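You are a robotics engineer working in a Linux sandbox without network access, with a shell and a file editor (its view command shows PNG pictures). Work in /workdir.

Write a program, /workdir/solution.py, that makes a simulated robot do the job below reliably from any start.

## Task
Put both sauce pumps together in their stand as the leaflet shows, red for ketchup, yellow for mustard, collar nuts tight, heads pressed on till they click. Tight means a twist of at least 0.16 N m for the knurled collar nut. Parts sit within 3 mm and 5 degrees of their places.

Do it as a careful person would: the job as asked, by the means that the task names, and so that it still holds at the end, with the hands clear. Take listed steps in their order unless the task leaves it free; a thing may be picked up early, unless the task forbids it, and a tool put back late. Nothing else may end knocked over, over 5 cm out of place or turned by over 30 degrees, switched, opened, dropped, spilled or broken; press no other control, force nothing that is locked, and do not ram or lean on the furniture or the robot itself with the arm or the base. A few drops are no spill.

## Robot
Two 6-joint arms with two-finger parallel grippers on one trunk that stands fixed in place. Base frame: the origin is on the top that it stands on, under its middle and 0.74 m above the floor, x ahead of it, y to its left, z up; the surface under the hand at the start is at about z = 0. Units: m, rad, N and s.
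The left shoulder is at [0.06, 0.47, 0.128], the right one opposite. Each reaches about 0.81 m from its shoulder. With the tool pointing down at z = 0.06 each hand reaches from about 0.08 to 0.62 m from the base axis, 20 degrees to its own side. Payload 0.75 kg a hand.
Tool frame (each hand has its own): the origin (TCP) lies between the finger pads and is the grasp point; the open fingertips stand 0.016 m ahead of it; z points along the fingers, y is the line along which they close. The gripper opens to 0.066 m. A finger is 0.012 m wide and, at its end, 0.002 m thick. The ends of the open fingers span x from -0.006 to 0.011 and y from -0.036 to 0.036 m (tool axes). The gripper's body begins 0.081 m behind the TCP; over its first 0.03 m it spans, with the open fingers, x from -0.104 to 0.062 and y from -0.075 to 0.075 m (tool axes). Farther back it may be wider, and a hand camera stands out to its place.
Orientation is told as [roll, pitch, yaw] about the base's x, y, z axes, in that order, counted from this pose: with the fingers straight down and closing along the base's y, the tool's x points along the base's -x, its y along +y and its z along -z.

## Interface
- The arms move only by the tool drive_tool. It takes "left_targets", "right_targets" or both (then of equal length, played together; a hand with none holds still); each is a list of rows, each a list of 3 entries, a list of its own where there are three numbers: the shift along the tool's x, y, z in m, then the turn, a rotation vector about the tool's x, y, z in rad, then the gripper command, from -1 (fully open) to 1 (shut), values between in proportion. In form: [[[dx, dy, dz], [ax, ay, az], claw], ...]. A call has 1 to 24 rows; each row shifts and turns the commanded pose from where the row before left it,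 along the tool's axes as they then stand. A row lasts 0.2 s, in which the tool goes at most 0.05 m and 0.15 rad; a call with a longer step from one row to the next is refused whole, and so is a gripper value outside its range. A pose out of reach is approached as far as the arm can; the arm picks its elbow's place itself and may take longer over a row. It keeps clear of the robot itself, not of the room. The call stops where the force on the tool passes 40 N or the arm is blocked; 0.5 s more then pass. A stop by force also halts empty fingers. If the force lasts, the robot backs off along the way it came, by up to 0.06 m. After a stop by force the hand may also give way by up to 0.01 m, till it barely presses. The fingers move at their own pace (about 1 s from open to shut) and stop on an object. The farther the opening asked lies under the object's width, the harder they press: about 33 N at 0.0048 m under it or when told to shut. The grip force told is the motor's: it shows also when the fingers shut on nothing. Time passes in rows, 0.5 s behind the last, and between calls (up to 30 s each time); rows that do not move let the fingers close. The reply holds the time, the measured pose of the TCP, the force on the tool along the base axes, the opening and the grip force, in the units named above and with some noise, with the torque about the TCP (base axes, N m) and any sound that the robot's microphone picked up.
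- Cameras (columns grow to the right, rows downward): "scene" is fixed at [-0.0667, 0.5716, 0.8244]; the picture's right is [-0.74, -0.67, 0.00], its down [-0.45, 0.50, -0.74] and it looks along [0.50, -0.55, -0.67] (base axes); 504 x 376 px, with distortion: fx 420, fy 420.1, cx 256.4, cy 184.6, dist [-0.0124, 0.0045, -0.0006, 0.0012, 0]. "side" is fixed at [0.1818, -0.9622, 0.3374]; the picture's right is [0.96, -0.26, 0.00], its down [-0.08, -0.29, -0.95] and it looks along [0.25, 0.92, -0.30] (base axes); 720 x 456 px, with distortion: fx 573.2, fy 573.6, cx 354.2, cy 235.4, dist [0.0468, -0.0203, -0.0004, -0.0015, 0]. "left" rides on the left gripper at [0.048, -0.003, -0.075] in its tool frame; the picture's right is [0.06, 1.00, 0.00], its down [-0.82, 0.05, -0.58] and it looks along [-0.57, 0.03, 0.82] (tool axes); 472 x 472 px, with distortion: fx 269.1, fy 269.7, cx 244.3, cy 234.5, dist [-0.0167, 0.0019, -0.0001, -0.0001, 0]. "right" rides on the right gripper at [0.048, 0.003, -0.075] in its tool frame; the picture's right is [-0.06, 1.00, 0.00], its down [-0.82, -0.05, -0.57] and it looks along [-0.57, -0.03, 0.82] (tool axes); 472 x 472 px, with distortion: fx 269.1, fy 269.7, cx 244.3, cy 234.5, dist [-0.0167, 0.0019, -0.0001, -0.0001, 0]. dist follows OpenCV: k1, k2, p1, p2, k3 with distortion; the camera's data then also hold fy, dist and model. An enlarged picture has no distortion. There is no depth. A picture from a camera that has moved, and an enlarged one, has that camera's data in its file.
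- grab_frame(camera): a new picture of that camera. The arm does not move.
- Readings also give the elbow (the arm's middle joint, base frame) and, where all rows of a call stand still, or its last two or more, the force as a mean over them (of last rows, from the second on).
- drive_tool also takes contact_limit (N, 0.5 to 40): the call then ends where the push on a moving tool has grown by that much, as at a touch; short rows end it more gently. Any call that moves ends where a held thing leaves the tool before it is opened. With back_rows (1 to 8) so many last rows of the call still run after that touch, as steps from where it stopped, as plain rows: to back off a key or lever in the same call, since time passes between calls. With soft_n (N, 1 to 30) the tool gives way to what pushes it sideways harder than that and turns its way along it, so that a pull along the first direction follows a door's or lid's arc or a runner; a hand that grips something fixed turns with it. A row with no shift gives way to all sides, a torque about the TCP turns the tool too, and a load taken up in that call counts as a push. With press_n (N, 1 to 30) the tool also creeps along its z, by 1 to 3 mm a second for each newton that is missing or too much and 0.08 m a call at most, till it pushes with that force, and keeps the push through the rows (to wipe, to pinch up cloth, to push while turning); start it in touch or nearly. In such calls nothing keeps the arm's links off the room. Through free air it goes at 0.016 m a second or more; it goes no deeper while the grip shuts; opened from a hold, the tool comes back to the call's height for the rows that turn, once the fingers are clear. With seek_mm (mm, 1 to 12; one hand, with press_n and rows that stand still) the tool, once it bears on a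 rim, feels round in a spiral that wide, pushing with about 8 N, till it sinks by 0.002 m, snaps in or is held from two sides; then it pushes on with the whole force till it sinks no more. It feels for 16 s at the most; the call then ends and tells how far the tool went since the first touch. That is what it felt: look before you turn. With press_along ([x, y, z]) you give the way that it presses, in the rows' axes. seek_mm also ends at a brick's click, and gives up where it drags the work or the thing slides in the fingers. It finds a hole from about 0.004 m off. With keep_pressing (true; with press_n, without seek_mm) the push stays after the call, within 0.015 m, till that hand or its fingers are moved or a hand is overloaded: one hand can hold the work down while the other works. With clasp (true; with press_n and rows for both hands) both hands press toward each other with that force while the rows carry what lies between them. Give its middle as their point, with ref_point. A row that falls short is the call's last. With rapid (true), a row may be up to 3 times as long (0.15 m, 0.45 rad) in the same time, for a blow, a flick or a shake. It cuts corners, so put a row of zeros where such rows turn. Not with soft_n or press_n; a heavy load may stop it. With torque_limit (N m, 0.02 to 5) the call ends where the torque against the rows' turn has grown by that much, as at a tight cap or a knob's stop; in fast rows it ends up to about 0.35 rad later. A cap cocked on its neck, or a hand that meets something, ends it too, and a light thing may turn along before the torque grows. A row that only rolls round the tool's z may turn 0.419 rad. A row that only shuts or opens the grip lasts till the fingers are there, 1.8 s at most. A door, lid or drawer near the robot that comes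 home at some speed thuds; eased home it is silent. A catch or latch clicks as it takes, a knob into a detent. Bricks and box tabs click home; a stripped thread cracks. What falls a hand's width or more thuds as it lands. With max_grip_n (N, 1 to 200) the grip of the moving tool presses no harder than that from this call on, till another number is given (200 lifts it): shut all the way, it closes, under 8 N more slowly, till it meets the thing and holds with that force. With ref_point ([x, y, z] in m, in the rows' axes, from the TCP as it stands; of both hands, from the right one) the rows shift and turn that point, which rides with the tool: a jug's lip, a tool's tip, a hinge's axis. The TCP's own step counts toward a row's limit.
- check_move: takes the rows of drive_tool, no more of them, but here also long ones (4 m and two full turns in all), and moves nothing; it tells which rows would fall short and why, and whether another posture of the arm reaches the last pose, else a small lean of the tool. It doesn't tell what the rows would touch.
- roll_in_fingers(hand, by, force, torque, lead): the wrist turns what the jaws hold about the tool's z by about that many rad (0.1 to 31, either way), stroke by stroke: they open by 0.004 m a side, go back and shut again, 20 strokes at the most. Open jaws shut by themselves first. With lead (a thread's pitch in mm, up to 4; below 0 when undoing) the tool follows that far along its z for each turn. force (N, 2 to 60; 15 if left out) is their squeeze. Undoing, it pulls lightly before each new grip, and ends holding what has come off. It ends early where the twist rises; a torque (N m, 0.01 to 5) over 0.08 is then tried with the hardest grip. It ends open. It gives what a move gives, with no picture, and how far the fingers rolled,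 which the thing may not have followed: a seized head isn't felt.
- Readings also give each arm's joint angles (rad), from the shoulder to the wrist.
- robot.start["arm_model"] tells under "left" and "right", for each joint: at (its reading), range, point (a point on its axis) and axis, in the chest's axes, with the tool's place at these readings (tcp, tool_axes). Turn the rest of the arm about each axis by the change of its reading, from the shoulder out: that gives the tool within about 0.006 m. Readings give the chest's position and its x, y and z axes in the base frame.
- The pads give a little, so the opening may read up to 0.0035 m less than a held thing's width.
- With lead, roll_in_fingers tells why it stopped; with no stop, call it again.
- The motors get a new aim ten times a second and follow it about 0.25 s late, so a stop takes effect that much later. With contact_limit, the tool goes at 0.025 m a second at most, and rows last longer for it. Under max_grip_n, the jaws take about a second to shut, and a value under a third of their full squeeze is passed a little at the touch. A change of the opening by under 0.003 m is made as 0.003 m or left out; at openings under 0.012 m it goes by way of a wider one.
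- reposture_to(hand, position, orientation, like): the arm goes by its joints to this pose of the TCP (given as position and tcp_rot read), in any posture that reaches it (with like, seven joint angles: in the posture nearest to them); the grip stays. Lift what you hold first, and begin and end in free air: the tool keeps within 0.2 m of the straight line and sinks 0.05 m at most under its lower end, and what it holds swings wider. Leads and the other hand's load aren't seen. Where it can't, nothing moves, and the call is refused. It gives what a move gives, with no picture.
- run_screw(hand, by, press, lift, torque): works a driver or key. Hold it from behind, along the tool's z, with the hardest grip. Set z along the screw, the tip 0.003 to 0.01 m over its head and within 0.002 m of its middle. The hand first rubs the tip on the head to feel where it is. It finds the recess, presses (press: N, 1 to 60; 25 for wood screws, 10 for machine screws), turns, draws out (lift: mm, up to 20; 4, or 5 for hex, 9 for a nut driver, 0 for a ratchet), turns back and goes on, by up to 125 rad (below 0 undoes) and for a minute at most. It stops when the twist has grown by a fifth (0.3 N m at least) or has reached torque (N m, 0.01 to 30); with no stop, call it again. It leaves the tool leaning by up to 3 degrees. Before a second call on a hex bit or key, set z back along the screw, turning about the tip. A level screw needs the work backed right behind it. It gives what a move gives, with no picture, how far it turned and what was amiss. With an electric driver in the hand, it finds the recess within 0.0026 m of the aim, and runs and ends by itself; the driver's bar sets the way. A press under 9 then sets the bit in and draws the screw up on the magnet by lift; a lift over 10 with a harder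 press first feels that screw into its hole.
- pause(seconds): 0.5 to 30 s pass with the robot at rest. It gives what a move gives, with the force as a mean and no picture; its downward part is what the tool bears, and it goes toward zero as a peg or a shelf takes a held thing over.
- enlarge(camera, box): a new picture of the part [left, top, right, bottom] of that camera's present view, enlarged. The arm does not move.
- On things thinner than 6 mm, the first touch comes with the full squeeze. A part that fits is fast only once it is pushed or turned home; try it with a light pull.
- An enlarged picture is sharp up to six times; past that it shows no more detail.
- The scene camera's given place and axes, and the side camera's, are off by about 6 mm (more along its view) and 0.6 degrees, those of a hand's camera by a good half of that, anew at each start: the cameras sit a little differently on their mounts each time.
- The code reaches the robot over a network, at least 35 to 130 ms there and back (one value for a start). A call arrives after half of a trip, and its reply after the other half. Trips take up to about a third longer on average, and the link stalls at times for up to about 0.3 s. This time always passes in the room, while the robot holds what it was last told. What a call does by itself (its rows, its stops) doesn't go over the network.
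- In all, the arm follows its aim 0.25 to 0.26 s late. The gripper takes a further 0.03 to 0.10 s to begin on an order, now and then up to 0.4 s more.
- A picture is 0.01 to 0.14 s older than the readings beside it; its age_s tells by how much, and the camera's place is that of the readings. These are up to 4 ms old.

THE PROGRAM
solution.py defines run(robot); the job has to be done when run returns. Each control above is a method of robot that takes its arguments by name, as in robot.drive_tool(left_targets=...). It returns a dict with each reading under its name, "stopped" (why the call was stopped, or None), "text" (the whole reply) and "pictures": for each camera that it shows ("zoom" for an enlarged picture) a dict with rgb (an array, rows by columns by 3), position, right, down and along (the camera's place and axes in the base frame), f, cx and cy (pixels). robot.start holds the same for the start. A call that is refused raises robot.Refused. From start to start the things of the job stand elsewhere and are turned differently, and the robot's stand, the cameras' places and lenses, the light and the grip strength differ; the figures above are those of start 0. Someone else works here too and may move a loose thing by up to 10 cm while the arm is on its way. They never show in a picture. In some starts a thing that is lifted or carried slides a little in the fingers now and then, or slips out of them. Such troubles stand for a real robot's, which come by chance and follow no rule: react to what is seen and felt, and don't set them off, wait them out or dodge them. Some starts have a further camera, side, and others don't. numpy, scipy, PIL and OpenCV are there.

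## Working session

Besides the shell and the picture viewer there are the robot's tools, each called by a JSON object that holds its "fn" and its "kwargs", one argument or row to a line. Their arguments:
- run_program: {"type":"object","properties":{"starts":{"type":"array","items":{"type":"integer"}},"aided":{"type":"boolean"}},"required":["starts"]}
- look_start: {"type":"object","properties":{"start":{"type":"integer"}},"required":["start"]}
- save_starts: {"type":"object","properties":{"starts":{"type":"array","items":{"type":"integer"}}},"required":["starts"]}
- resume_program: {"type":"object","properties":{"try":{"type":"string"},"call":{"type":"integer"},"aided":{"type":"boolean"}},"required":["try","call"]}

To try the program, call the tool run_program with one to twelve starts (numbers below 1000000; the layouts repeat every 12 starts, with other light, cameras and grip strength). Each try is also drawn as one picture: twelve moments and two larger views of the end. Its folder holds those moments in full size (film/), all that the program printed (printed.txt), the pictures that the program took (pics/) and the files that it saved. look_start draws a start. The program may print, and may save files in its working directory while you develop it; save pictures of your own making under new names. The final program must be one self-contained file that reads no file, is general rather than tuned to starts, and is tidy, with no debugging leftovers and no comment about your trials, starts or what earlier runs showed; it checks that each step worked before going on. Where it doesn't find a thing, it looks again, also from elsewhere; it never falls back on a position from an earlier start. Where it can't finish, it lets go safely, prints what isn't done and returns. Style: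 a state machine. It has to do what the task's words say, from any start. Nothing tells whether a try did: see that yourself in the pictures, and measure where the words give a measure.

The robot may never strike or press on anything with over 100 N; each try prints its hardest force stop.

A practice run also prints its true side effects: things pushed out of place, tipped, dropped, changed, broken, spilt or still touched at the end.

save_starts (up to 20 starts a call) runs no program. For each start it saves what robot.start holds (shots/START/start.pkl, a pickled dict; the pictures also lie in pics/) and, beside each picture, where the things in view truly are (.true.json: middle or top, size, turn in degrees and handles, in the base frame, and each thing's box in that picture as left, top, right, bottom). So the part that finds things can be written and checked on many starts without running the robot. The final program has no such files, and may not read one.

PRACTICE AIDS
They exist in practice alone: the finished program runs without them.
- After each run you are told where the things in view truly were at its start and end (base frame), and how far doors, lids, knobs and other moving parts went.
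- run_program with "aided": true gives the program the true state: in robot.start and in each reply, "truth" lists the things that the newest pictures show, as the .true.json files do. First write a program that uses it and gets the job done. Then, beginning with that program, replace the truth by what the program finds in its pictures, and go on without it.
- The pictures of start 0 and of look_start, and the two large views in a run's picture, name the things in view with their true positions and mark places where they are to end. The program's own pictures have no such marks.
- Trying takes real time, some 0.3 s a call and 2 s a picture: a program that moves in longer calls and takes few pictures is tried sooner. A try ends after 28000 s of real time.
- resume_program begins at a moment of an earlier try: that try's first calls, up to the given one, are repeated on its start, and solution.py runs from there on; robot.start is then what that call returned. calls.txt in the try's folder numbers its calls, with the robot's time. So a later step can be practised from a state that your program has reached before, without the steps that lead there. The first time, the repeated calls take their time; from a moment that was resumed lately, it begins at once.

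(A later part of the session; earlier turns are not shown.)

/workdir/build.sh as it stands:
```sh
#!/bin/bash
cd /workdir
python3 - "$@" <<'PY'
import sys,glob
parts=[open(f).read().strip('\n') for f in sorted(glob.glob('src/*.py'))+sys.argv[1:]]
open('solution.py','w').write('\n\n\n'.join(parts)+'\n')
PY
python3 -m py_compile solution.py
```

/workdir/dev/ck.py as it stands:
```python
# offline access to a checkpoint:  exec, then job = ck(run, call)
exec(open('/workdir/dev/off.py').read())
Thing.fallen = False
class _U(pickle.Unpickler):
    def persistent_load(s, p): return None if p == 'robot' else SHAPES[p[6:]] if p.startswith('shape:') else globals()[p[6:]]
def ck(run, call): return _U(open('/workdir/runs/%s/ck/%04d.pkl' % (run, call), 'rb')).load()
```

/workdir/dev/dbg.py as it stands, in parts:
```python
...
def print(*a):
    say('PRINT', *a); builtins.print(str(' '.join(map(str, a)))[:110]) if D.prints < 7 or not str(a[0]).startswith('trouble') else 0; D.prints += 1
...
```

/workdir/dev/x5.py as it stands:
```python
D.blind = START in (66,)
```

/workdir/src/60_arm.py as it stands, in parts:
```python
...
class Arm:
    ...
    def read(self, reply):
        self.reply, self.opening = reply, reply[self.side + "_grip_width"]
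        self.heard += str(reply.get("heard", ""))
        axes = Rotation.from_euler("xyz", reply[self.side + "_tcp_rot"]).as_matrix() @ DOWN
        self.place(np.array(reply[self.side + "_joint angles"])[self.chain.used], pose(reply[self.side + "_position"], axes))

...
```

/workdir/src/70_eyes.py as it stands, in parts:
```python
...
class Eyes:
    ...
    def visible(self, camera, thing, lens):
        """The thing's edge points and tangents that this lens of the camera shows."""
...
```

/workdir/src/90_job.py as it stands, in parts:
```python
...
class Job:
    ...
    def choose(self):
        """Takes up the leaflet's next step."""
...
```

```bash
cd /workdir && cat src/75_finder.py
```

```text
# ---------------------------------------------------------------- finding things on the table

class Shot(NamedTuple):
    """A picture, and an arm's joint readings when it was taken."""
    arm: Arm
    joints: np.ndarray
    view: View


class Template:
    """The edges and the coloured spots that a thing and its load show, when it leans by tilt and lies so high."""

    ABOVE = np.array([0.001, 0, 3])

    def __init__(self, root, tilt=0 * Z, height=0.0):
        self.stance, self.upright, self.height = shifted(root.shape.stance(tilt), Z * height), not norm(tilt), height
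        self.family = [(thing, self.stance @ inv(root.pose) @ thing.pose) for thing in root.family()]
        spots = [(apply(at, point), colour or thing.colour) for thing, at in self.family for point, colour in thing.shape.spots]
        self.spots = [(point, colour) for point, colour in spots if not self.upright or self.in_sight(point[None], self.ABOVE)[0]]
        self.radius = max(norm(point[:2]) for point in [*self.edges(self.ABOVE)[0], *(point for point, _ in spots)])
        self.cell = max(3 * MM, self.radius / 25)
        period = 2 * math.pi / (1 if lean(self.stance) % math.pi > 1 * DEG else root.shape.turns)
        self.yaws = steps(0, period, 1.5 * self.cell / self.radius)[:-1]

    def in_sight(self, points, eye):
        return ~np.any([thing.shape.hides(apply(inv(at), points), apply(inv(at), eye)) for thing, at in self.family], 0)

    def edges(self, eye):
        edges = [(at, *thing.shape.edges(apply(inv(at), eye))) for thing, at in self.family]
        return (np.concatenate([apply(at, points) for at, points, _ in edges]),
                np.concatenate([tangents @ at[:3, :3].T for at, _, tangents in edges]))

    def groups(self, eye):
        """Points and tangents of some level edges seen from eye: those along the thing, and those across it."""
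        points, tangents = self.edges(eye)
        kept = np.flatnonzero(self.in_sight(points, eye) & (abs(tangents[:, 2]) < 0.8) & (points[:, 2] > self.height + 2 * MM))
        kept = kept[::1 + len(kept) // 70]
        along = abs(tangents[kept, 0]) > abs(tangents[kept, 1])
        return [(points[group], tangents[group]) for group in (kept[along], kept[~along])]

    def match(self, view, camera, free, centre, reach):
        """The best few scores and poses within reach of centre; only free pixels count."""
        rim, half = math.ceil(self.radius / self.cell) + 1, math.ceil(reach / self.cell)
        line = np.arange(-half - rim, half + rim + 1) * self.cell
        cells = np.stack(np.meshgrid(line + centre[0], line + centre[1], [0.0], indexing="ij"), -1)[:, :, 0]
        planes, layers = {}, {}

        def plane(height):
            if height not in planes:
                points = apply(inv(camera), cells + Z * height).astype(np.float32)
                spots = view.project(points)
                planes[height] = points, spots, view.shows(points) & free[view.pixels(spots)]
            return planes[height]

        def layer(height, channel):
            points, spots, usable = plane(height)
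            if isinstance(channel, str):
                painted = view.colours[channel][view.pixels(spots)] & usable
                return np.minimum(2 * cv2.blur(painted.astype(np.float32), (3, 3)), 1)
            along = (rot(Z * channel * math.pi / BINS) @ X) @ camera[:3, :3]
            across = (along[:2] * points[..., 2:] - points[..., :2] * along[2])[..., ::-1] * (-1, 1)
            near = view.nearness(spots, direction_bin(across), 0.8 * self.cell * view.focal / abs(points[..., 2]))
            near = (near * usable).astype(np.float32)
            return near - cv2.blur(near, (9, 9))

        def mean(marks):
            total = np.zeros((2 * half + 1, 2 * half + 1), np.float32)
            for point, channel in marks:
                key = round(point[2] / self.cell) * self.cell, channel
                if key not in layers:
                    layers[key] = layer(*key)
                i, j = rim + np.rint(point[:2] / self.cell).astype(int)
                total += layers[key][i:i + len(total), j:j + len(total)]
            return total / max(len(marks), 1)

        scores, from_above = [], self.groups(self.ABOVE)
        eye = -0.3 * camera[:3, :3] @ view.rays(view.size * Camera.CLEAR_SPOT)
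        for turn in (rot(Z * yaw) for yaw in self.yaws):
            groups = from_above if self.upright else self.groups(eye @ turn)
            sides = [mean(list(zip(points @ turn.T, direction_bin(tangents @ turn.T)))) for points, tangents in groups]
            edges = 0.75 * np.min(sides, 0) + 0.25 * np.max(sides, 0)
            scores.append(edges + 0.5 * mean([(turn @ point, colour) for point, colour in self.spots]))
        best, turns, found = np.max(scores, 0), np.argmax(scores, 0), []
        for _ in range(3):
            i, j = np.unravel_index(best.argmax(), best.shape)
            found.append((float(best[i, j]), flat(*cells[i + rim, j + rim], self.yaws[turns[i, j]]) @ self.stance))
            best[max(i - 6, 0):i + 7, max(j - 6, 0):j + 7] = -1
        return found


class Finder:
    """Finds a thing in some shots; it counts as found only where two of them agree on it."""

    def __init__(self, eyes):
        self.eyes, self.atlas = eyes, eyes.atlas

    @staticmethod
    def free_pixels(shot, others):
        """The pixels that neither these things nor a finger cover."""
        arm, free = shot.arm, np.ones(shot.view.size[::-1], np.uint8)
        fingers = hand_boxes(arm.opening)[:2 * len(FINGER_SLABS)]
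        clouds = [apply(thing.pose, thing.shape.cloud) for thing in others]
        for cloud in clouds + [apply(arm.pose, grid(*box.T)) for box in fingers]:
            spots = shot.view.project(apply(inv(shot.view.camera.pose), cloud)).clip(-5000, 5000)
            cv2.fillConvexPoly(free, cv2.convexHull(spots.astype(np.int32)), 0)
        return cv2.erode(free, np.ones((5, 5))) > 0

    def guesses(self, templates, shots, near, others):
        """Scores, templates, shots and poses of the matches beside the other things, the best first."""
        found, saved = [], self.atlas.save()
        for shot in shots:
            shot.arm.stand_at(shot.joints)
            camera, free = shot.view.camera.pose, self.free_pixels(shot, others)
            ahead = apply(camera, Z * (0.3 if shot.view.camera.parent else 1.1))
            for template in templates:
                centre, reach = near or (ahead, 0.33 + template.radius)
                matches = template.match(shot.view, camera, free, centre, reach)
                found += [(score, template, shot, frame) for score, frame in matches if score > 0.15]
        self.atlas.restore(saved)
        return sorted(found, key=first, reverse=True)

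    @staticmethod
    def painted(template, thing, shot):
        """Whether each of the thing's colours shows at about half of its spots or more."""
        shot.arm.stand_at(shot.joints)
        frame, view, shown = inv(shot.view.camera.pose) @ thing.pose @ inv(template.stance), shot.view, {}
        for point, colour in template.spots:
            around = view.project(apply(frame, point)) + grid((-1.5, 0, 1.5), (-1.5, 0, 1.5))
            shown.setdefault(colour, []).append(view.colours[colour][view.pixels(around)].any())
        return all(np.mean(spots) > 0.39 for spots in shown.values())

    def lay_on(self, template, thing, lead):
        """The quality of the thing's fit where the template matched in the lead shot, if its colours are there too."""
        lead.arm.stand_at(lead.joints)
        frame, slope = thing.seen_from(lead.view.camera)
        sight, up = unit(frame[:3, 3]), lead.view.camera.pose[2, :3]
        matched = np.zeros((6, 6))
        matched[:3, :3] = (np.eye(3) - np.outer(sight, sight)) / (1.2 * template.cell) ** 2
        matched[3:, 3:] = np.outer(up, up) / (4 * DEG) ** 2
        self.atlas.correct(slope, matched, np.zeros(6))
        return (self.eyes.check(lead.view, thing) or 0) * self.painted(template, thing, lead)

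    def votes(self, thing, shots, shifty=False):
        """The qualities of the thing's good fits to these shots, unless most that should show it don't."""
        def shown(shot):
            shot.arm.stand_at(shot.joints)
            return len(self.eyes.visible(shot.view.camera, thing, shot.view)[0])

        votes = [self.eyes.locate([shot.view], thing) if shifty else self.eyes.check(shot.view, thing)
                 for shot in sorted(shots, key=shown, reverse=True) if shown(shot)]
        agreed = [vote for vote in votes if vote]
        return agreed if len(agreed) > votes.count(0) / 2 else []

    def attempt(self, thing, shots, test):
        """Puts the thing on the map; that, and what test does to the atlas, is kept only if test comes out true."""
        known, saved, now = list(self.eyes.things), self.atlas.save(), {shot.arm: shot.arm.joints for shot in shots}
        self.eyes.things[:] = self.others(thing) + thing.family()
        if not test() or self.overlaps(thing):
            self.eyes.things[:] = known
            self.atlas.restore(saved)
            return False
        for arm, joints in now.items():
            arm.stand_at(joints)
        return True

    def overlaps(self, thing):
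        """Whether a loose thing would lie inside another, whose edges it must then have matched."""
        def depth(points, other):
            return -gap(apply(inv(other.pose), points), other.shape.bounds())

        others, middle = self.others(thing) * (thing.parent is None), apply(thing.pose, [thing.shape.middle()])
        large = [other for other in others if other.kind in ("stand", "jar", thing.kind)]
        return (thing.fallen and any(depth(middle, other) > 0 for other in others) or
                any(depth(apply(a.pose, a.shape.cloud), b) > 5 * MM for other in large for a, b in ((thing, other), (other, thing))))

    def others(self, thing):
        return [other for other in self.eyes.things if thing not in other.lineage()]

    def forget(self, thing):
        self.eyes.things[:] = self.others(thing)

    def recheck(self, thing, shots):
        """Whether the thing is where the atlas has it, or nearly."""
        def there():
            agreed = sum(sorted(self.votes(thing, shots, True))[-2:]) > 1.3
            return agreed and (thing.kind != "ball" or any(self.painted(Template(thing), thing, shot) for shot in shots))

        return self.attempt(thing, shots, there)

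    def find(self, thing, shots, near=None):
        """Looks for a thing that stands on the table, anywhere or within near = (centre, reach)."""
        def stands(template, lead, frame):
            thing.settle(None, frame, on_table(0.1, 30 * DEG))
            quality = self.lay_on(template, thing, lead)
            agreed = quality and self.votes(thing, [shot for shot in shots if shot is not lead])
            return agreed and quality + max(agreed) > (1.15 if template.spots else 1.35)

        guesses = self.guesses([Template(thing)], shots, near, self.others(thing))
        return any(self.attempt(thing, shots, lambda: stands(*guess[1:])) for guess in guesses[:10])

    @staticmethod
    def stances(part, angles, heights=(0,)):
        angles = [0] if part.kind == "ball" else [0, 180, *angles, *(-angle for angle in angles if part.kind == "head")]
        return [Template(part, Y * angle * DEG, height) for angle in angles for height in heights]

    def sightings(self, part, shots, near):
        """Poses at which the shots show something like this part, standing or fallen; the likeliest first."""
        return [frame for *_, frame in self.guesses(self.stances(part, [90]), shots, near, self.others(part))]

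    def pin_down(self, part, shots):
        """Finds from close shots how a fallen part lies: it may lean on other things, and look much alike from several sides."""
        def tried(template, lead, frame):
            self.atlas.restore(before)
            part.settle(None, frame, spread(0.1, 0.1, 10 * MM, 8 * DEG, 8 * DEG, 30 * DEG))
            if not self.lay_on(template, part, lead):
                return 0, before
            self.votes(part, [shot for shot in shots if shot is not lead])
            merit = self.merit(part, shots) + 0.02 * part.pose[2, 2] - 30 * max(self.unrest(part) - 3 * MM, 0)
            return merit * (not self.overlaps(part)), self.atlas.save()

        def lies():
            merit, best = max((tried(template, lead, frame @ flip) for _, template, lead, frame in guesses[:40] for flip in flips),
                              key=first, default=(0, before))
            self.atlas.restore(best)
            return merit > Eyes.SURE

        middle, before = part.shape.middle(), self.atlas.save()
        turns = [0 * Y, 180 * Y] + ([90 * X, -90 * X, 90 * Y, -90 * Y] if part.kind == "jar" else [])
        flips = [pose(middle, rot(turn * DEG)) @ pose(-middle) for turn in turns]
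        place, others = apply(part.pose, middle), self.others(part)
        heights = {0, *(round(thing.shape.cloud[:, 2].max() + thing.pose[2, 3], 2) for thing in others
                        if thing.kind in ("rack", "lid") and norm((thing.pose[:3, 3] - place)[:2]) < 0.12)}
        guesses = self.guesses(self.stances(part, [20, 45, 70, 90, 110], heights), [shot for shot in shots if shot.view.camera.parent],
                               (place, 0.07), [thing for thing in others if thing.kind in (part.kind, "leaflet")])
        return self.attempt(part, shots, lies)

    def unrest(self, thing):
        """How far the thing would be sunk in the table, or hang in the air."""
        cloud = apply(thing.pose, thing.shape.cloud)
        gaps = [gap(apply(inv(other.pose), cloud), other.shape.bounds()) for other in self.others(thing)]
        return max(-cloud[:, 2].min(), min([cloud[:, 2].min(), *gaps]))

    def merit(self, thing, shots):
        """The mean quality of the thing's fits to those shots that show it, two at least."""
        fits = []
        for shot in shots:
            shot.arm.stand_at(shot.joints)
            fits.append(self.eyes.fit(shot.view, thing)[0])
        qualities = [fit.quality for fit in fits if fit]
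        return sum(qualities) / max(len(qualities), 2)
```

```bash
cd /workdir && ./build.sh && python3 dev/dry.py 5 2>&1 | tail -5 && cat > /tmp/a.py <<'E'
exec(open('/workdir/dev/ck.py').read())
job=ck('046_start65',447); cell=job.cell; job.choose(); part=job.part
for c in cell.eyes.fixed: print(c.name, len(cell.eyes.visible(c,part,c.lens)[0]), len(cell.eyes.visible(c,part.parent,c.lens)[0]))
E
python3 /tmp/a.py; echo "D.blind = START in (70,)" > dev/x5.py; ./build.sh dev/dbg.py dev/x5.py; df -h /workdir | tail -1
```

```text
both pumps are put together
5 cpu 39 rows 1572 rjar:R0 yjar:R0 rlid:R0 ylid:R0 rbar:L0>[15 -5] rbar:R0 ybar:R0 rbal:R40 ybal:R0 rspr:L40 yspr:R0 rpis:R40 ypis:R0 rnut:R30 (R0) ynut:R0 (R0) rhea:R0 yhea:R0
   witnesses {'si+sc': 50, 'le+sc': 1, 'si+le': 31, 'si': 1, 'si+ri': 5, 'sc+le': 2, 'sc+si': 1} [array([-0.6, -0.2,  1.6,  0.4,  2. , -1.9]), array([-0.6, -0.2,  1.6,  0.4,  2. , -2. ])]
scene 36 141
side 0 0
/dev/vda        252G  3.6G   78G   5% /
```

{"fn": "run_program", "kwargs": {
  "starts": [65,68,69,70,71,72],
  "aided": true
}}

```text
start 65: the program ran to its end; ended at 1468 s after 1340 calls; force stops 1, the hardest at 40 N; side effects: none; picture: runs/047_start65/film.png
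truly, at the start (base frame, m): pump stand middle [0.326, -0.21, 0.021], turned -72.0 degrees; sauce jar middle [0.339, 0.009, 0.04], turned -92.0 degrees; jar lid middle [0.132, -0.052, 0.014], turned -86.0 degrees; pump barrel middle [0.427, 0.148, 0.057], turned -66.0 degrees; valve ball middle [0.482, 0.02, 0.022], turned -66.0 degrees; pump spring middle [0.447, 0.102, 0.033], turned -66.0 degrees; red piston middle [0.465, 0.06, 0.049], turned -66.0 degrees; sauce jar middle [0.366, -0.405, 0.04], turned -86.0 degrees; jar lid middle [0.164, -0.31, 0.014], turned -90.0 degrees; pump barrel middle [0.459, -0.518, 0.057], turned -95.0 degrees; valve ball middle [0.471, -0.378, 0.022], turned -95.0 degrees; pump spring middle [0.463, -0.468, 0.033], turned -95.0 degrees; yellow piston middle [0.467, -0.422, 0.049], turned -95.0 degrees; knurled collar nut middle [0.339, 0.104, 0.013], turned -96.0 degrees; red pump head middle [0.194, 0.046, 0.012], turned -113.0 degrees; knurled collar nut middle [0.365, -0.525, 0.013], turned -126.0 degrees
truly, at the end (base frame, m): pump stand middle [0.326, -0.21, 0.021], turned -72.0 degrees; sauce jar middle [0.317, -0.153, 0.049], turned -72.0 degrees; jar lid middle [0.318, -0.152, 0.096], turned -72.0 degrees; pump barrel middle [0.318, -0.152, 0.071], turned -163.0 degrees; valve ball middle [0.318, -0.152, 0.029], turned -68.0 degrees; pump spring middle [0.317, -0.152, 0.051], turned -115.0 degrees; red piston middle [0.318, -0.152, 0.123], turned -73.0 degrees; sauce jar middle [0.352, -0.261, 0.049], turned -71.0 degrees; jar lid middle [0.352, -0.261, 0.096], turned -70.0 degrees; pump barrel middle [0.352, -0.261, 0.071], turned -71.0 degrees; valve ball middle [0.352, -0.261, 0.029], turned -171.0 degrees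; pump spring middle [0.352, -0.26, 0.051], turned -6.0 degrees; yellow piston middle [0.352, -0.26, 0.123], turned -69.0 degrees; knurled collar nut middle [0.318, -0.152, 0.114], turned -145.0 degrees; red pump head middle [0.297, -0.159, 0.167], turned -71.0 degrees; knurled collar nut middle [0.352, -0.261, 0.114], turned -81.0 degrees
trouble: the right arm was stopped: stopped in row 3 (right hand): the force on the tool passed its limit at 4
trouble: the red pump's head sits askew
trouble: the yellow pump's head is not where it was
both pumps are put together

start 68: the program ran to its end; ended at 1943 s after 1282 calls; force stops 0; side effects: none; picture: runs/047_start68/film.png
truly, at the start (base frame, m): pump stand middle [0.399, -0.15, 0.021], turned -87.0 degrees; sauce jar middle [0.378, 0.024, 0.04], turned -86.0 degrees; jar lid middle [0.259, 0.036, 0.014], turned -100.0 degrees; pump barrel middle [0.464, 0.16, 0.057], turned -84.0 degrees; valve ball middle [0.478, 0.021, 0.022], turned -84.0 degrees; pump spring middle [0.469, 0.11, 0.033], turned -84.0 degrees; red piston middle [0.473, 0.064, 0.049], turned -84.0 degrees; sauce jar middle [0.365, -0.372, 0.04], turned -88.0 degrees; jar lid middle [0.241, -0.252, 0.014], turned -56.0 degrees; pump barrel middle [0.499, -0.443, 0.057], turned -81.0 degrees; valve ball middle [0.476, -0.305, 0.022], turned -81.0 degrees; pump spring middle [0.491, -0.393, 0.033], turned -81.0 degrees; yellow piston middle [0.483, -0.348, 0.049], turned -81.0 degrees; knurled collar nut middle [0.362, 0.143, 0.013], turned -91.0 degrees; red pump head middle [0.228, 0.179, 0.012], turned -115.0 degrees; knurled collar nut middle [0.378, -0.509, 0.013], turned -98.0 degrees
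truly, at the end (base frame, m): pump stand middle [0.399, -0.15, 0.021], turned -87.0 degrees; sauce jar middle [0.407, -0.092, 0.049], turned -87.0 degrees; jar lid middle [0.407, -0.092, 0.096], turned -89.0 degrees; pump barrel middle [0.407, -0.092, 0.071], turned -117.0 degrees; valve ball middle [0.407, -0.092, 0.029], turned -68.0 degrees; pump spring middle [0.407, -0.091, 0.051], turned -96.0 degrees; red piston middle [0.407, -0.092, 0.123], turned -90.0 degrees; sauce jar middle [0.412, -0.205, 0.049], turned -88.0 degrees; jar lid middle [0.412, -0.205, 0.096], turned -89.0 degrees; pump barrel middle [0.411, -0.206, 0.071], turned -59.0 degrees; valve ball middle [0.411, -0.206, 0.029], turned 70.0 degrees; pump spring middle [0.411, -0.206, 0.051], turned 13.0 degrees; yellow piston middle [0.411, -0.206, 0.123], turned -59.0 degrees; knurled collar nut middle [0.407, -0.092, 0.114], turned -143.0 degrees; red pump head middle [0.386, -0.093, 0.167], turned -88.0 degrees; knurled collar nut middle [0.412, -0.205, 0.114], turned -101.0 degrees
both pumps are put together

start 69: the program ran to its end; ended at 1600 s after 1220 calls; force stops 0; side effects: none; picture: runs/047_start69/film.png
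truly, at the start (base frame, m): pump stand middle [0.357, -0.211, 0.021], turned -112.0 degrees; sauce jar middle [0.364, 0.002, 0.04], turned -91.0 degrees; jar lid middle [0.16, -0.117, 0.014], turned -98.0 degrees; pump barrel middle [0.468, 0.158, 0.057], turned -95.0 degrees; valve ball middle [0.457, 0.019, 0.022], turned -95.0 degrees; pump spring middle [0.464, 0.109, 0.033], turned -95.0 degrees; red piston middle [0.461, 0.063, 0.049], turned -95.0 degrees; sauce jar middle [0.373, -0.407, 0.04], turned -94.0 degrees; jar lid middle [0.149, -0.267, 0.014], turned -120.0 degrees; pump barrel middle [0.465, -0.52, 0.057], turned -86.0 degrees; valve ball middle [0.456, -0.38, 0.022], turned -86.0 degrees; pump spring middle [0.462, -0.47, 0.033], turned -86.0 degrees; yellow piston middle [0.459, -0.424, 0.049], turned -86.0 degrees; knurled collar nut middle [0.37, 0.142, 0.013], turned -53.0 degrees; red pump head middle [0.224, 0.065, 0.012], turned -80.0 degrees; knurled collar nut middle [0.34, -0.493, 0.013], turned -76.0 degrees
truly, at the end (base frame, m): pump stand middle [0.357, -0.211, 0.021], turned -112.0 degrees; sauce jar middle [0.388, -0.163, 0.049], turned -22.0 degrees; jar lid middle [0.388, -0.162, 0.096], turned -111.0 degrees; pump barrel middle [0.389, -0.162, 0.071], turned -171.0 degrees; valve ball middle [0.389, -0.162, 0.029], turned -60.0 degrees; pump spring middle [0.388, -0.163, 0.051], turned -102.0 degrees; red piston middle [0.388, -0.163, 0.123], turned -112.0 degrees; sauce jar middle [0.346, -0.267, 0.049], turned -22.0 degrees; jar lid middle [0.345, -0.266, 0.096], turned -112.0 degrees; pump barrel middle [0.346, -0.266, 0.071], turned -23.0 degrees; valve ball middle [0.346, -0.266, 0.029], turned -173.0 degrees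; pump spring middle [0.345, -0.266, 0.051], turned 30.0 degrees; yellow piston middle [0.346, -0.266, 0.123], turned -24.0 degrees; knurled collar nut middle [0.388, -0.162, 0.114], turned -113.0 degrees; red pump head middle [0.368, -0.154, 0.166], turned -112.0 degrees; knurled collar nut middle [0.345, -0.266, 0.114], turned -72.0 degrees
trouble: the left arm was stopped: stopped in row 6 (left hand): the held thing left the tool; the commanded p
trouble: the yellow pump's head sits askew
both pumps are put together

start 70: the program ran to its end; ended at 1544 s after 1224 calls; force stops 0; side effects: none; picture: runs/047_start70/film.png
truly, at the start (base frame, m): pump stand middle [0.279, -0.186, 0.021], turned -76.0 degrees; sauce jar middle [0.37, 0.027, 0.04], turned -95.0 degrees; jar lid middle [0.153, 0.017, 0.014], turned -94.0 degrees; pump barrel middle [0.479, 0.054, 0.057], turned -94.0 degrees; valve ball middle [0.469, -0.086, 0.022], turned -94.0 degrees; pump spring middle [0.475, 0.004, 0.033], turned -94.0 degrees; red piston middle [0.472, -0.042, 0.049], turned -94.0 degrees; sauce jar middle [0.316, -0.377, 0.04], turned -82.0 degrees; jar lid middle [0.206, -0.411, 0.014], turned -75.0 degrees; pump barrel middle [0.511, -0.477, 0.057], turned -71.0 degrees; valve ball middle [0.464, -0.345, 0.022], turned -71.0 degrees; pump spring middle [0.494, -0.43, 0.033], turned -71.0 degrees; yellow piston middle [0.479, -0.386, 0.049], turned -71.0 degrees; knurled collar nut middle [0.336, 0.116, 0.013], turned -68.0 degrees; red pump head middle [0.247, 0.107, 0.012], turned -83.0 degrees; knurled collar nut middle [0.371, -0.488, 0.013], turned -108.0 degrees
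truly, at the end (base frame, m): pump stand middle [0.279, -0.186, 0.021], turned -76.0 degrees; sauce jar middle [0.275, -0.129, 0.049], turned -76.0 degrees; jar lid middle [0.275, -0.128, 0.096], turned -75.0 degrees; pump barrel middle [0.275, -0.128, 0.071], turned -75.0 degrees; valve ball middle [0.275, -0.128, 0.029], turned 165.0 degrees; pump spring middle [0.275, -0.129, 0.051], turned -115.0 degrees; red piston middle [0.275, -0.128, 0.123], turned -75.0 degrees; sauce jar middle [0.301, -0.239, 0.049], turned -76.0 degrees; jar lid middle [0.302, -0.239, 0.096], turned -75.0 degrees; pump barrel middle [0.302, -0.239, 0.071], turned -14.0 degrees; valve ball middle [0.302, -0.239, 0.029], turned -133.0 degrees; pump spring middle [0.303, -0.239, 0.051], turned 44.0 degrees; yellow piston middle [0.303, -0.238, 0.123], turned -41.0 degrees; knurled collar nut middle [0.275, -0.128, 0.114], turned -90.0 degrees; red pump head middle [0.254, -0.134, 0.167], turned -75.0 degrees; knurled collar nut middle [0.302, -0.239, 0.114], turned -102.0 degrees
trouble: the yellow pump's head sits askew
both pumps are put together

start 71: the program ran to its end; ended at 1660 s after 1148 calls; force stops 0; side effects: none; picture: runs/047_start71/film.png
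truly, at the start (base frame, m): pump stand middle [0.347, -0.139, 0.021], turned -87.0 degrees; sauce jar middle [0.482, -0.051, 0.04], turned -88.0 degrees; jar lid middle [0.24, 0.043, 0.014], turned -99.0 degrees; pump barrel middle [0.477, 0.198, 0.057], turned -92.0 degrees; valve ball middle [0.473, 0.058, 0.022], turned -92.0 degrees; pump spring middle [0.475, 0.148, 0.033], turned -92.0 degrees; red piston middle [0.474, 0.102, 0.049], turned -92.0 degrees; sauce jar middle [0.402, -0.315, 0.04], turned -81.0 degrees; jar lid middle [0.135, -0.294, 0.014], turned -71.0 degrees; pump barrel middle [0.492, -0.352, 0.057], turned -96.0 degrees; valve ball middle [0.506, -0.212, 0.022], turned -96.0 degrees; pump spring middle [0.497, -0.302, 0.033], turned -96.0 degrees; yellow piston middle [0.501, -0.256, 0.049], turned -96.0 degrees; knurled collar nut middle [0.397, 0.124, 0.013], turned -102.0 degrees; red pump head middle [0.172, 0.137, 0.012], turned -104.0 degrees; knurled collar nut middle [0.368, -0.466, 0.013], turned -96.0 degrees
truly, at the end (base frame, m): pump stand middle [0.347, -0.139, 0.021], turned -87.0 degrees; sauce jar middle [0.354, -0.082, 0.049], turned -87.0 degrees; jar lid middle [0.355, -0.082, 0.096], turned -87.0 degrees; pump barrel middle [0.355, -0.081, 0.071], turned -116.0 degrees; valve ball middle [0.355, -0.081, 0.029], turned 157.0 degrees; pump spring middle [0.354, -0.081, 0.051], turned -95.0 degrees; red piston middle [0.355, -0.082, 0.123], turned -114.0 degrees; sauce jar middle [0.36, -0.195, 0.049], turned -88.0 degrees; jar lid middle [0.36, -0.195, 0.096], turned -87.0 degrees; pump barrel middle [0.361, -0.194, 0.071], turned -57.0 degrees; pump spring middle [0.362, -0.195, 0.051], turned -132.0 degrees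; yellow piston middle [0.361, -0.194, 0.123], turned -88.0 degrees; knurled collar nut middle [0.355, -0.082, 0.114], turned -145.0 degrees; red pump head middle [0.333, -0.083, 0.167], turned -86.0 degrees; knurled collar nut middle [0.36, -0.195, 0.114], turned -85.0 degrees; yellow pump head middle [0.339, -0.195, 0.166], turned -87.0 degrees
trouble: the yellow pump's jar is not where it was
both pumps are put together

start 72: the program ran to its end; ended at 2036 s after 1372 calls; force stops 0; side effects: none; picture: runs/047_start72/film.png
truly, at the start (base frame, m): pump stand middle [0.375, -0.144, 0.021], turned -85.0 degrees; sauce jar middle [0.378, 0.032, 0.04], turned -84.0 degrees; jar lid middle [0.213, 0.03, 0.014], turned -100.0 degrees; pump barrel middle [0.508, 0.196, 0.057], turned -85.0 degrees; valve ball middle [0.52, 0.056, 0.022], turned -85.0 degrees; pump spring middle [0.512, 0.146, 0.033], turned -85.0 degrees; red piston middle [0.516, 0.1, 0.049], turned -85.0 degrees; sauce jar middle [0.392, -0.323, 0.04], turned -77.0 degrees; jar lid middle [0.191, -0.341, 0.014], turned -76.0 degrees; pump barrel middle [0.502, -0.486, 0.057], turned -89.0 degrees; valve ball middle [0.499, -0.346, 0.022], turned -89.0 degrees; pump spring middle [0.501, -0.436, 0.033], turned -89.0 degrees; yellow piston middle [0.5, -0.39, 0.049], turned -89.0 degrees; knurled collar nut middle [0.366, 0.139, 0.013], turned -64.0 degrees; red pump head middle [0.2, 0.165, 0.012], turned -80.0 degrees; knurled collar nut middle [0.365, -0.489, 0.013], turned -108.0 degrees
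truly, at the end (base frame, m): pump stand middle [0.379, -0.142, 0.021], turned -83.0 degrees; sauce jar middle [0.382, -0.085, 0.049], turned -84.0 degrees; jar lid middle [0.382, -0.085, 0.096], turned -85.0 degrees; pump barrel middle [0.382, -0.085, 0.071], turned -115.0 degrees; valve ball middle [0.382, -0.085, 0.029], turned -114.0 degrees; pump spring middle [0.382, -0.085, 0.051], turned -91.0 degrees; red piston middle [0.382, -0.084, 0.123], turned -116.0 degrees; sauce jar middle [0.396, -0.196, 0.049], turned -83.0 degrees; jar lid middle [0.397, -0.196, 0.096], turned -83.0 degrees; pump barrel middle [0.397, -0.196, 0.071], turned -23.0 degrees; valve ball middle [0.397, -0.196, 0.029], turned -165.0 degrees; pump spring middle [0.397, -0.195, 0.051], turned 16.0 degrees; yellow piston middle [0.396, -0.196, 0.123], turned -56.0 degrees; knurled collar nut middle [0.382, -0.085, 0.114], turned -112.0 degrees; red pump head middle [0.36, -0.086, 0.166], turned -83.0 degrees; knurled collar nut middle [0.397, -0.196, 0.114], turned -108.0 degrees
trouble: the red pump's nut is not tight on its neck
both pumps are put together
```

```bash
cd /workdir && cp -r src bak/src_047; ls runs/047_start65; n=$(grep -n "PRINT trouble: the right arm was stopped" runs/047_start65/log.txt | cut -d: -f1); sed -n "$((n-75)),$((n+30))p" runs/047_start65/log.txt | grep -v "^   fit" | cut -c1-260
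```

```text
calls.txt
ck
film
film.png
fits.pkl
log.txt
moves.pkl
ov
pics
printed.txt
solution.py
   LOOK c212 ri stand:0.83 lid:0.89 head:0.92
   LOOK c213 ri lid:0.89
    c214 r drive1 [ -0.1  -0.4 -81.9] miss [0.3 0.  1. ] F [0.5 0.3 3.4] w 56.1
   LOOK c215 ri lid:0.86
    c216 r drive2 [ -0.1  -0.5 -19.3] miss [0.2 0.2 0. ] F [0.8 1.5 2.7] w 56.1
   LOOK c217 ri lid:0.84
    c218 r drive2 [ -0.3  -0.7 -17.4] miss [-0.  -0.   0.3] F [0.9 1.3 3.4] w 56.1
   LOOK c219 ri lid:0.87
STATE grasp c219 t233 real341 cpu54 the yellow pump's lid 
    c221 r drive3 [-0.1  0.  39.9] miss [-0.2 -0.2 -1.8] F [ 0.6  0.6 -5. ] w 34.8
   LOOK c222 ri lid:0.85
STATE carry c222 t237 real347 cpu54 the yellow pump's lid h-7 inhand [-0.3 -0.   0.2  0.2  0.   0.2] lean 0.3 miss [-187.3  -51.6  -44.6] tilt 0
    c223 r drive2 [186.7  51.7  88.5] miss [-1.2 -0.5  1.7] F [-7.7 -3.4 -1. ] w 34.8
   LOOK c224 ri stand:0.88 rack:0.82
   LOOK c227 ri+si+sc stand:0.74 jar:0.59 lid:0.90
    c228 r drive2 [  1.    0.8 -26.9] miss [ 1.3 -0.8  1.5] F [0.8 0.5 2.4] w 34.8
   LOOK c231 ri+si+sc stand:0.83 jar:0.62 lid:0.89
STATE line_up c231 t243 real359 cpu56 the yellow pump's lid h12 inhand [-0.1  0.1  0.2 -0.1  0.1  0.3] lean 0.5 miss [ 1.1 -0.2  1.5] tilt 1
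STATE lower c231 t243 real359 cpu56 the yellow pump's lid 
    c232 r drive1 [-1.   0.3 -9. ] miss [0.2 0.5 0.3] F [1.4 0.8 2.7] w 34.8
    c233 r drive1 [-0.  0.  0.] miss [-0.   0.1 -0. ] F [1.4 0.2 1.7] w 34.8
   LOOK c236 ri+si+sc stand:0.85 jar:0.73 lid:0.90
STATE line_up c236 t246 real364 cpu56 the yellow pump's lid h5 inhand [-0.   0.1  0.  -0.1  0.1  0.3] lean 0.4 miss [-0.1  0.8  0.5] tilt 1
    c237 r drive1 [ 0.1 -0.8 -0.5] miss [0.  0.8 0.2] F [0.9 1.4 1.8] w 34.8
    c238 r drive1 [ 0.1 -0.8 -0.2] miss [-0.8  0.5 -1.6] F [5.  2.  1.7] w 34.8
    c239 r drive1 [ 0.8 -0.5  1.6] miss [-0.2  0.1  0.1] F [-2.6 -1.4 -3.4] w 34.8
   LOOK c242 ri+si+sc stand:0.84 jar:0.77 lid:0.91
STATE tuck c242 t249 real369 cpu57 the yellow pump's lid 
    c243 r drive1 [-1.  -2.7  0.3] miss [ 1.2 -0.5  0.9] F [-5.2 -4.1 -2.5] w 34.8
    c244 r drive1 [-1.   0.5 -1. ] miss [ 0.3  0.2 -0.9] F [3.2 2.9 1.6] w 34.8
    c245 r drive1 [-0.3 -0.1 -3.9] miss [-0.8 -0.6 -0. ] F [2.8 1.  1.7] w 34.8
    c246 r drive1 [ 0.7  0.6 -0. ] miss [-0.5 -0.4  0. ] F [-3.8 -4.4 -1.2] w 34.8
    c247 r drive1 [3.  5.5 0. ] miss [0.1 0.7 0.3] F [-4.3 -5.2 -2.6] w 34.8
    c248 r drive1 [ 2.1  3.8 -0.3] miss [ 1.1 -0.8  0.7] F [-6.1 -5.2 -2.1] w 34.8
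  NOTE c249 ['stopped in row 3 (right hand): the force on the tool passed its limit at 40 N (the readings are from after the stop); the commanded pose is now the measured one']
PRINT trouble: the right arm was stopped: stopped in row 3 (right hand): the force on the tool passed its limit at 40 N (the readings are from after the stop); the commanded pose is now the measured one
STATE recover c249 t257 real380 cpu57 the yellow pump's lid 
    c251 r drive2 [-0.  0. 30.] miss [-0.   0.   3.9] F [ 0.7  0.1 -4.7] w 35.0
STATE carry c251 t260 real384 cpu57 the yellow pump's lid h5 inhand [ 0.   0.1 -0.1 -0.1  0.2  0.3] lean 3.7 miss [ 3.2  3.3 27.9] tilt 4
    c252 r drive1 [-3.9 -5.2  4.7] miss [-0.5  0.5  2. ] F [5.3 5.7 0.9] w 35.0
   LOOK c253 ri stand:0.76 rack:0.80
   LOOK c256 ri+si+sc stand:0.73 jar:0.52 lid:0.87
    c257 r drive2 [  3.6   2.4 -28.7] miss [-0.5 -0.7  2.8] F [-4.5 -3.3 -1.8] w 35.0
    c258 r drive1 [ 0.5  0.5 -2.8] miss [-0.2 -0.3  0.5] F [0.5 0.3 1.8] w 35.0
   LOOK c261 ri+si+sc stand:0.85 jar:0.58 lid:0.90
STATE line_up c261 t265 real394 cpu58 the yellow pump's lid h12 inhand [ 0.7 -0.4 -0.7  1.8 -6.5 -1.1] lean 0.4 miss [-0.1 -0.3  1. ] tilt 6
STATE lower c261 t265 real394 cpu58 the yellow pump's lid 
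    c262 r drive1 [ 0.2  0.4 -8.5] miss [ 0.8  0.  -1.6] F [-0.6 -0.6  0.8] w 35.0
```

```bash
cd /workdir && n=$(grep -n "PRINT trouble: the red pump's nut" runs/047_start72/log.txt | cut -d: -f1); s=$(grep -n "STATE reach.*red pump's nut" runs/047_start72/log.txt | head -1 | cut -d: -f1); sed -n "$s,$((n+150))p" runs/047_start72/log.txt | grep -v "^   fit" | grep -v " drive" | cut -c1-300
```

```text
STATE reach c831 t831 real1139 cpu127 the red pump's nut left tilt 30 az -45 -> the red pump's piston
   LOOK c835 le rack:0.90 head:- nut:0.85
   LOOK c836 le nut:0.97
   LOOK c838 le nut:0.75
   LOOK c840 le nut:0.81
   LOOK c842 le nut:0.82
STATE grasp c842 t850 real1152 cpu128 the red pump's nut 
   LOOK c845 le nut:0.81
STATE carry c845 t855 real1157 cpu128 the red pump's nut h4 inhand [-1.3  0.1  0.1  0.1 -0.5 -0.1] lean 0.2 miss [-15.  230.2 -78.5] tilt 29
   LOOK c847 le stand:0.87
   LOOK c850 le+si+ri stand:- jar:- lid:0.85 barrel:0.80 piston:0.85 nut:0.80
   LOOK c855 le+si+ri stand:- jar:- lid:0.88 barrel:0.80 piston:0.85 nut:0.80
STATE line_up c855 t863 real1170 cpu130 the red pump's nut h33 inhand [-1.4  0.1  0.3  0.1 -0.5 -0.1] lean 0.9 miss [ 1.5 -0.8  7. ] tilt 30
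   LOOK c862 le+si+ri stand:- jar:- lid:0.88 barrel:0.80 piston:0.84 nut:0.80
   LOOK c868 le+si+ri stand:- jar:- lid:0.90 barrel:0.82 piston:0.85 nut:0.81
STATE lower c868 t872 real1182 cpu131 the red pump's nut 
   LOOK c876 le+si+ri stand:- jar:0.89 lid:0.84 barrel:0.83 piston:0.85 nut:0.79
STATE line_up c876 t878 real1190 cpu131 the red pump's nut h3 inhand [-1.5  0.1  0.2  0.1 -0.5 -0. ] lean 0.8 miss [-1.  -0.7 -7.3] tilt 29
   LOOK c883 le+si+ri stand:- jar:0.89 lid:0.85 barrel:0.86 piston:0.92 nut:0.85
   LOOK c890 le+si+ri stand:- jar:0.94 lid:0.89 barrel:0.85 piston:0.90 nut:0.83
   LOOK c897 le+si+ri stand:- jar:0.95 lid:0.84 barrel:0.85 piston:0.91 nut:0.84
   LOOK c904 le+si+ri stand:- jar:0.95 lid:0.84 barrel:0.85 piston:0.90 nut:0.84
   LOOK c910 le+si+ri stand:- jar:0.94 lid:0.84 barrel:0.85 piston:0.90 nut:0.83
STATE lower c910 t902 real1222 cpu134 the red pump's nut 
   LOOK c920 le+si+ri stand:- jar:0.93 lid:0.89 barrel:0.85 piston:0.79 nut:0.77
STATE line_up c920 t911 real1233 cpu134 the red pump's nut h-16 inhand [-1.5  0.   0.3  0.1 -0.4 -0.1] lean 0.7 miss [ 0.5 -0.1  0.2] tilt 29
STATE lower c920 t911 real1233 cpu134 the red pump's nut 
   LOOK c926 le+si+ri stand:- jar:0.94 lid:0.86 barrel:0.77 nut:0.78
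STATE line_up c926 t915 real1239 cpu135 the red pump's nut h4 inhand [-1.6  0.1  0.4  0.2 -0.5 -0.1] lean 0.3 miss [-0.3 -0.  -1.3] tilt 29
STATE lower c926 t915 real1239 cpu135 the red pump's nut 
   LOOK c935 le+si+ri stand:0.98 jar:0.94 lid:0.87 barrel:- nut:0.82
   LOOK c938 le+si+ri stand:0.90 jar:0.96 lid:0.88 barrel:- nut:0.82
STATE let_go c938 t923 real1267 cpu136 the red pump's nut h-3 inhand [-0.8  0.2 -0.4 -0.3  1.   0.3] lean 0.6 miss [-0.3  0.5 -0.3] tilt 30
STATE verify c940 t927 real1271 cpu136 the red pump's nut 
   LOOK c943 le+si+ri stand:0.99 jar:0.94 lid:0.88 nut:0.85
  RESULT the red pump's nut [ 0.5 -0.2 27. ] lean 0.2
  TRUTH knurled collar nut [380. -89. 122.] yaw -70.0 tilt 0 | mine [379.2 -84.2 108.7] yaw -84.6 lean 0.1 stand [-85.0]
STATE choose c943 t927 real1272 cpu136  
STATE tighten c943 t927 real1272 cpu136 the red pump's nut 
   LOOK c949 ri stand:0.85
   LOOK c950 ri stand:- jar:- lid:0.98 nut:0.82
   LOOK c953 ri stand:- jar:- lid:- nut:0.84
   LOOK c958 ri stand:- jar:- lid:- nut:0.85
  NOTE c960 ['fingers rolled: 4.363', 'strokes: 5']
   LOOK c964 ri+si+le stand:0.75 jar:0.98 lid:0.90 nut:0.79
   LOOK c970 ri stand:- jar:- lid:- nut:0.81
   LOOK c972 ri stand:- jar:- lid:- nut:0.81
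  NOTE c974 ['fingers rolled: 3.334', 'strokes: 6', 'stopped: the twist at the wrist rose to the torque asked for']
   LOOK c978 ri+si+le stand:0.76 jar:0.98 lid:0.89 nut:0.86
  NOTE c980 ['fingers rolled: -6.283', 'strokes: 3']
  RESULT the red pump's nut [-0.1  0.  23.4] lean 0.3
  TRUTH knurled collar nut [381. -88. 121.] yaw -172.0 tilt 0 | mine [380.  -82.4 105.4] yaw -84.3 lean 0.1 stand [-85.0]
PRINT trouble: the red pump's nut is not tight on its neck
STATE recover c981 t1181 real1666 cpu157 the red pump's nut 
STATE choose c984 t1186 real1677 cpu157  
STATE tighten c984 t1186 real1677 cpu157 the red pump's nut 
   LOOK c987 ri stand:0.75
   LOOK c988 ri stand:- jar:- lid:0.60 nut:0.82
   LOOK c990 ri stand:- jar:- lid:- nut:0.86
   LOOK c995 ri stand:- jar:- lid:- nut:0.84
  NOTE c997 ['fingers rolled: 5.794', 'strokes: 5']
   LOOK c1001 ri+si+le stand:0.73 jar:0.98 lid:0.85 nut:0.86
   LOOK c1006 ri stand:- jar:- lid:- nut:0.81
   LOOK c1010 ri stand:- jar:- lid:- nut:0.80
  NOTE c1012 ['fingers rolled: 4.119', 'strokes: 5']
   LOOK c1016 ri+si+le stand:0.79 jar:0.99 lid:0.89 nut:0.85
   LOOK c1022 ri stand:- jar:- lid:- nut:0.86
   LOOK c1027 ri stand:- jar:- lid:- nut:0.85
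  NOTE c1029 ['fingers rolled: 3.962', 'strokes: 5']
   LOOK c1033 ri+si+le stand:0.78 jar:0.98 lid:0.89 nut:0.84
   LOOK c1038 ri stand:- jar:- lid:- nut:0.82
   LOOK c1039 ri stand:- jar:- lid:- nut:0.87
  NOTE c1041 ['fingers rolled: 3.403', 'strokes: 4']
   LOOK c1045 ri+si+le stand:0.67 jar:0.96 lid:0.91 nut:0.89
   LOOK c1053 ri stand:- jar:- lid:- nut:0.87
   LOOK c1058 ri stand:- jar:- lid:- nut:0.86
  NOTE c1060 ['fingers rolled: 0.471', 'strokes: 2', 'stopped: the twist at the wrist rose to the torque asked for']
   LOOK c1064 ri+si+le stand:0.79 jar:0.92 lid:0.94 nut:0.87
  RESULT the red pump's nut [ 0.  0. 19.] lean 0.0
  TRUTH knurled collar nut [379. -87. 114.] yaw -114.0 tilt 0 | mine [378.3 -82.9 100.9] yaw -87.2 lean 0.2 stand [-85.0]
STATE choose c1065 t1586 real2162 cpu161  
STATE reach c1065 t1586 real2163 cpu162 the yellow pump's nut right tilt 0 az -0 -> the yellow pump's piston
   LOOK c1068 ri rack:0.97 head:- nut:0.84
   LOOK c1069 ri nut:0.91
   LOOK c1071 ri nut:0.92
   LOOK c1074 ri nut:0.92
   LOOK c1076 ri nut:0.91
STATE grasp c1076 t1599 real2173 cpu163 the yellow pump's nut 
   LOOK c1079 ri nut:0.88
STATE carry c1079 t1604 real2178 cpu163 the yellow pump's nut h-3 inhand [-0.5  0.  -0.   0.2 -0.2 -0. ] lean 0.1 miss [ -26.4 -292.6  -71.8] tilt 0
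   LOOK c1081 ri stand:0.85
```

```bash
cd /workdir && for r in runs/04[0267]_start*; do s=${r##*start}; echo -n "$s(L$((s%12))): "; grep -E "STATE tighten|fingers rolled" $r/log.txt | sed -E "s/STATE tighten.*the (r|y).*/ |\1/; s/.*rolled: ([-0-9.]+)', 'strokes: ([0-9]+)'(.*)/\1\/\2\3/; s/, 'stopped: the twist at the wrist rose to the torque asked for'/T/; s/\]//" | tr '\n' ' ' | cut -c1-260; echo; done
```

```text
47(L11):  |r 2.67/5, 'stopped: the arm has no room for the strokes' 5.009/5 2.67/5, 'stopped: the arm has no room for the strokes' 5.777/5 2.967/4 0.332/2T  |y 6.283/4 6.283/4 6.283/4 0.663/2T 

48(L0):  |r 2.67/5 2.67/5, 'stopped: the arm has no room for the strokes' 6.283/4 2.67/5 2.862/5 1.85/3T  |y 6.283/4 6.283/4 6.283/5 0.768/2T 

49(L1):  |r 4.974/5 6.283/4 6.283/4 2.443/5T  |y 6.283/4 6.283/4 6.283/4 0.733/2T 

50(L2):  |r 5.777/5 5.777/5 6.283/5 2.304/3T  |y 6.283/4 6.283/4 6.283/4 0.593/2T 

51(L3):  |r 6.283/4 6.283/4 6.283/4 0.768/2T  |y 6.283/4 6.283/4 6.283/4 0.995/2T 

52(L4):  |r 6.283/4 6.091/5 4.992/5 1.868/3T  |y 6.283/4 6.283/4 6.283/4 1.396/3T 

53(L5):  |r 6.283/4 6.283/4 6.283/4 0.593/2T  |y 6.283/4 6.283/4 6.283/4 3.334/4T 

54(L6):  |r 6.283/4 6.283/4 6.283/4 0.681/2T  |y 6.283/4 6.283/4 6.283/4 0.384/2T 

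55(L7):  |r 6.283/4 6.283/4 6.283/4 1.379/3T  |y 6.283/4 6.283/4 6.283/4 0.733/2T 

56(L8):  |r 2.618/2 5.149/5 2.618/2 5.847/5 2.862/5 0.75/2T  |y 6.283/5 6.283/5 6.283/5 1.623/3T 

57(L9):  |r 6.283/5 6.283/5 6.283/4 0.75/2T  |y 6.283/4 6.283/4 6.283/4 1.693/3T 

58(L10):  |r 6.283/4 6.283/4 6.283/4 0.314/2T  |y 6.283/4 6.283/4 5.323/5 1.379/3T 

60(L0):  |r 4.974/5 3.543/5 6.283/5 4.608/4T  |y 6.283/4 6.283/5 6.283/4 0.122/2T 

61(L1):  |r 6.283/5 6.283/4 6.283/5 0.314/2T  |y 6.283/4 6.283/4 6.283/4 1.414/3T 

65(L5):  |r 6.283/4 6.283/4 6.283/4 0.593/2T  |y 6.283/4 6.283/4 6.283/4 0.663/2T 

66(L6):  |r 6.283/4 6.283/4 6.283/4 2.269/3T  |y 6.283/4 6.283/4 6.283/4 0.367/2T 

67(L7):  |r 6.283/4 6.283/4 3.857/5 3.997/4T  |y 6.283/4 6.283/4 6.283/4 0.646/2T 

68(L8):  |r 6.283/4 2.67/5 3.892/5 2.827/4 2.67/5 0.977/2T  |y 6.283/5 6.283/5 6.283/4 0.332/2T 

65(L5):  |r 6.283/4 6.283/4 6.283/4 1.012/2T  |y 6.283/4 6.283/4 6.283/4 0.14/2T 

68(L8):  |r 3.543/5 2.845/5 2.845/5 2.845/5 3.892/5 3.979/4T  |y 6.021/5 6.283/4 4.189/5 3.944/4T 

69(L9):  |r 6.283/4 6.283/5 6.283/5 0.733/2T  |y 6.283/4 6.283/4 6.283/4 0.663/2T 

70(L10):  |r 6.283/4 6.283/4 6.283/4 0.75/2T  |y 4.747/5 6.283/4 6.283/4 3.019/4T 

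71(L11):  |r 5.777/5 2.845/5 3.107/5 3.491/5 4.503/5 0.471/2T  |y 6.283/4 6.283/4 6.283/4 0.663/2T 

72(L0):  |r 4.363/5 3.334/6T -6.283/3  |r 5.794/5 4.119/5 3.962/5 3.403/4 0.471/2T  |y 6.283/4 6.283/4 6.283/5 2.025/3T 
```

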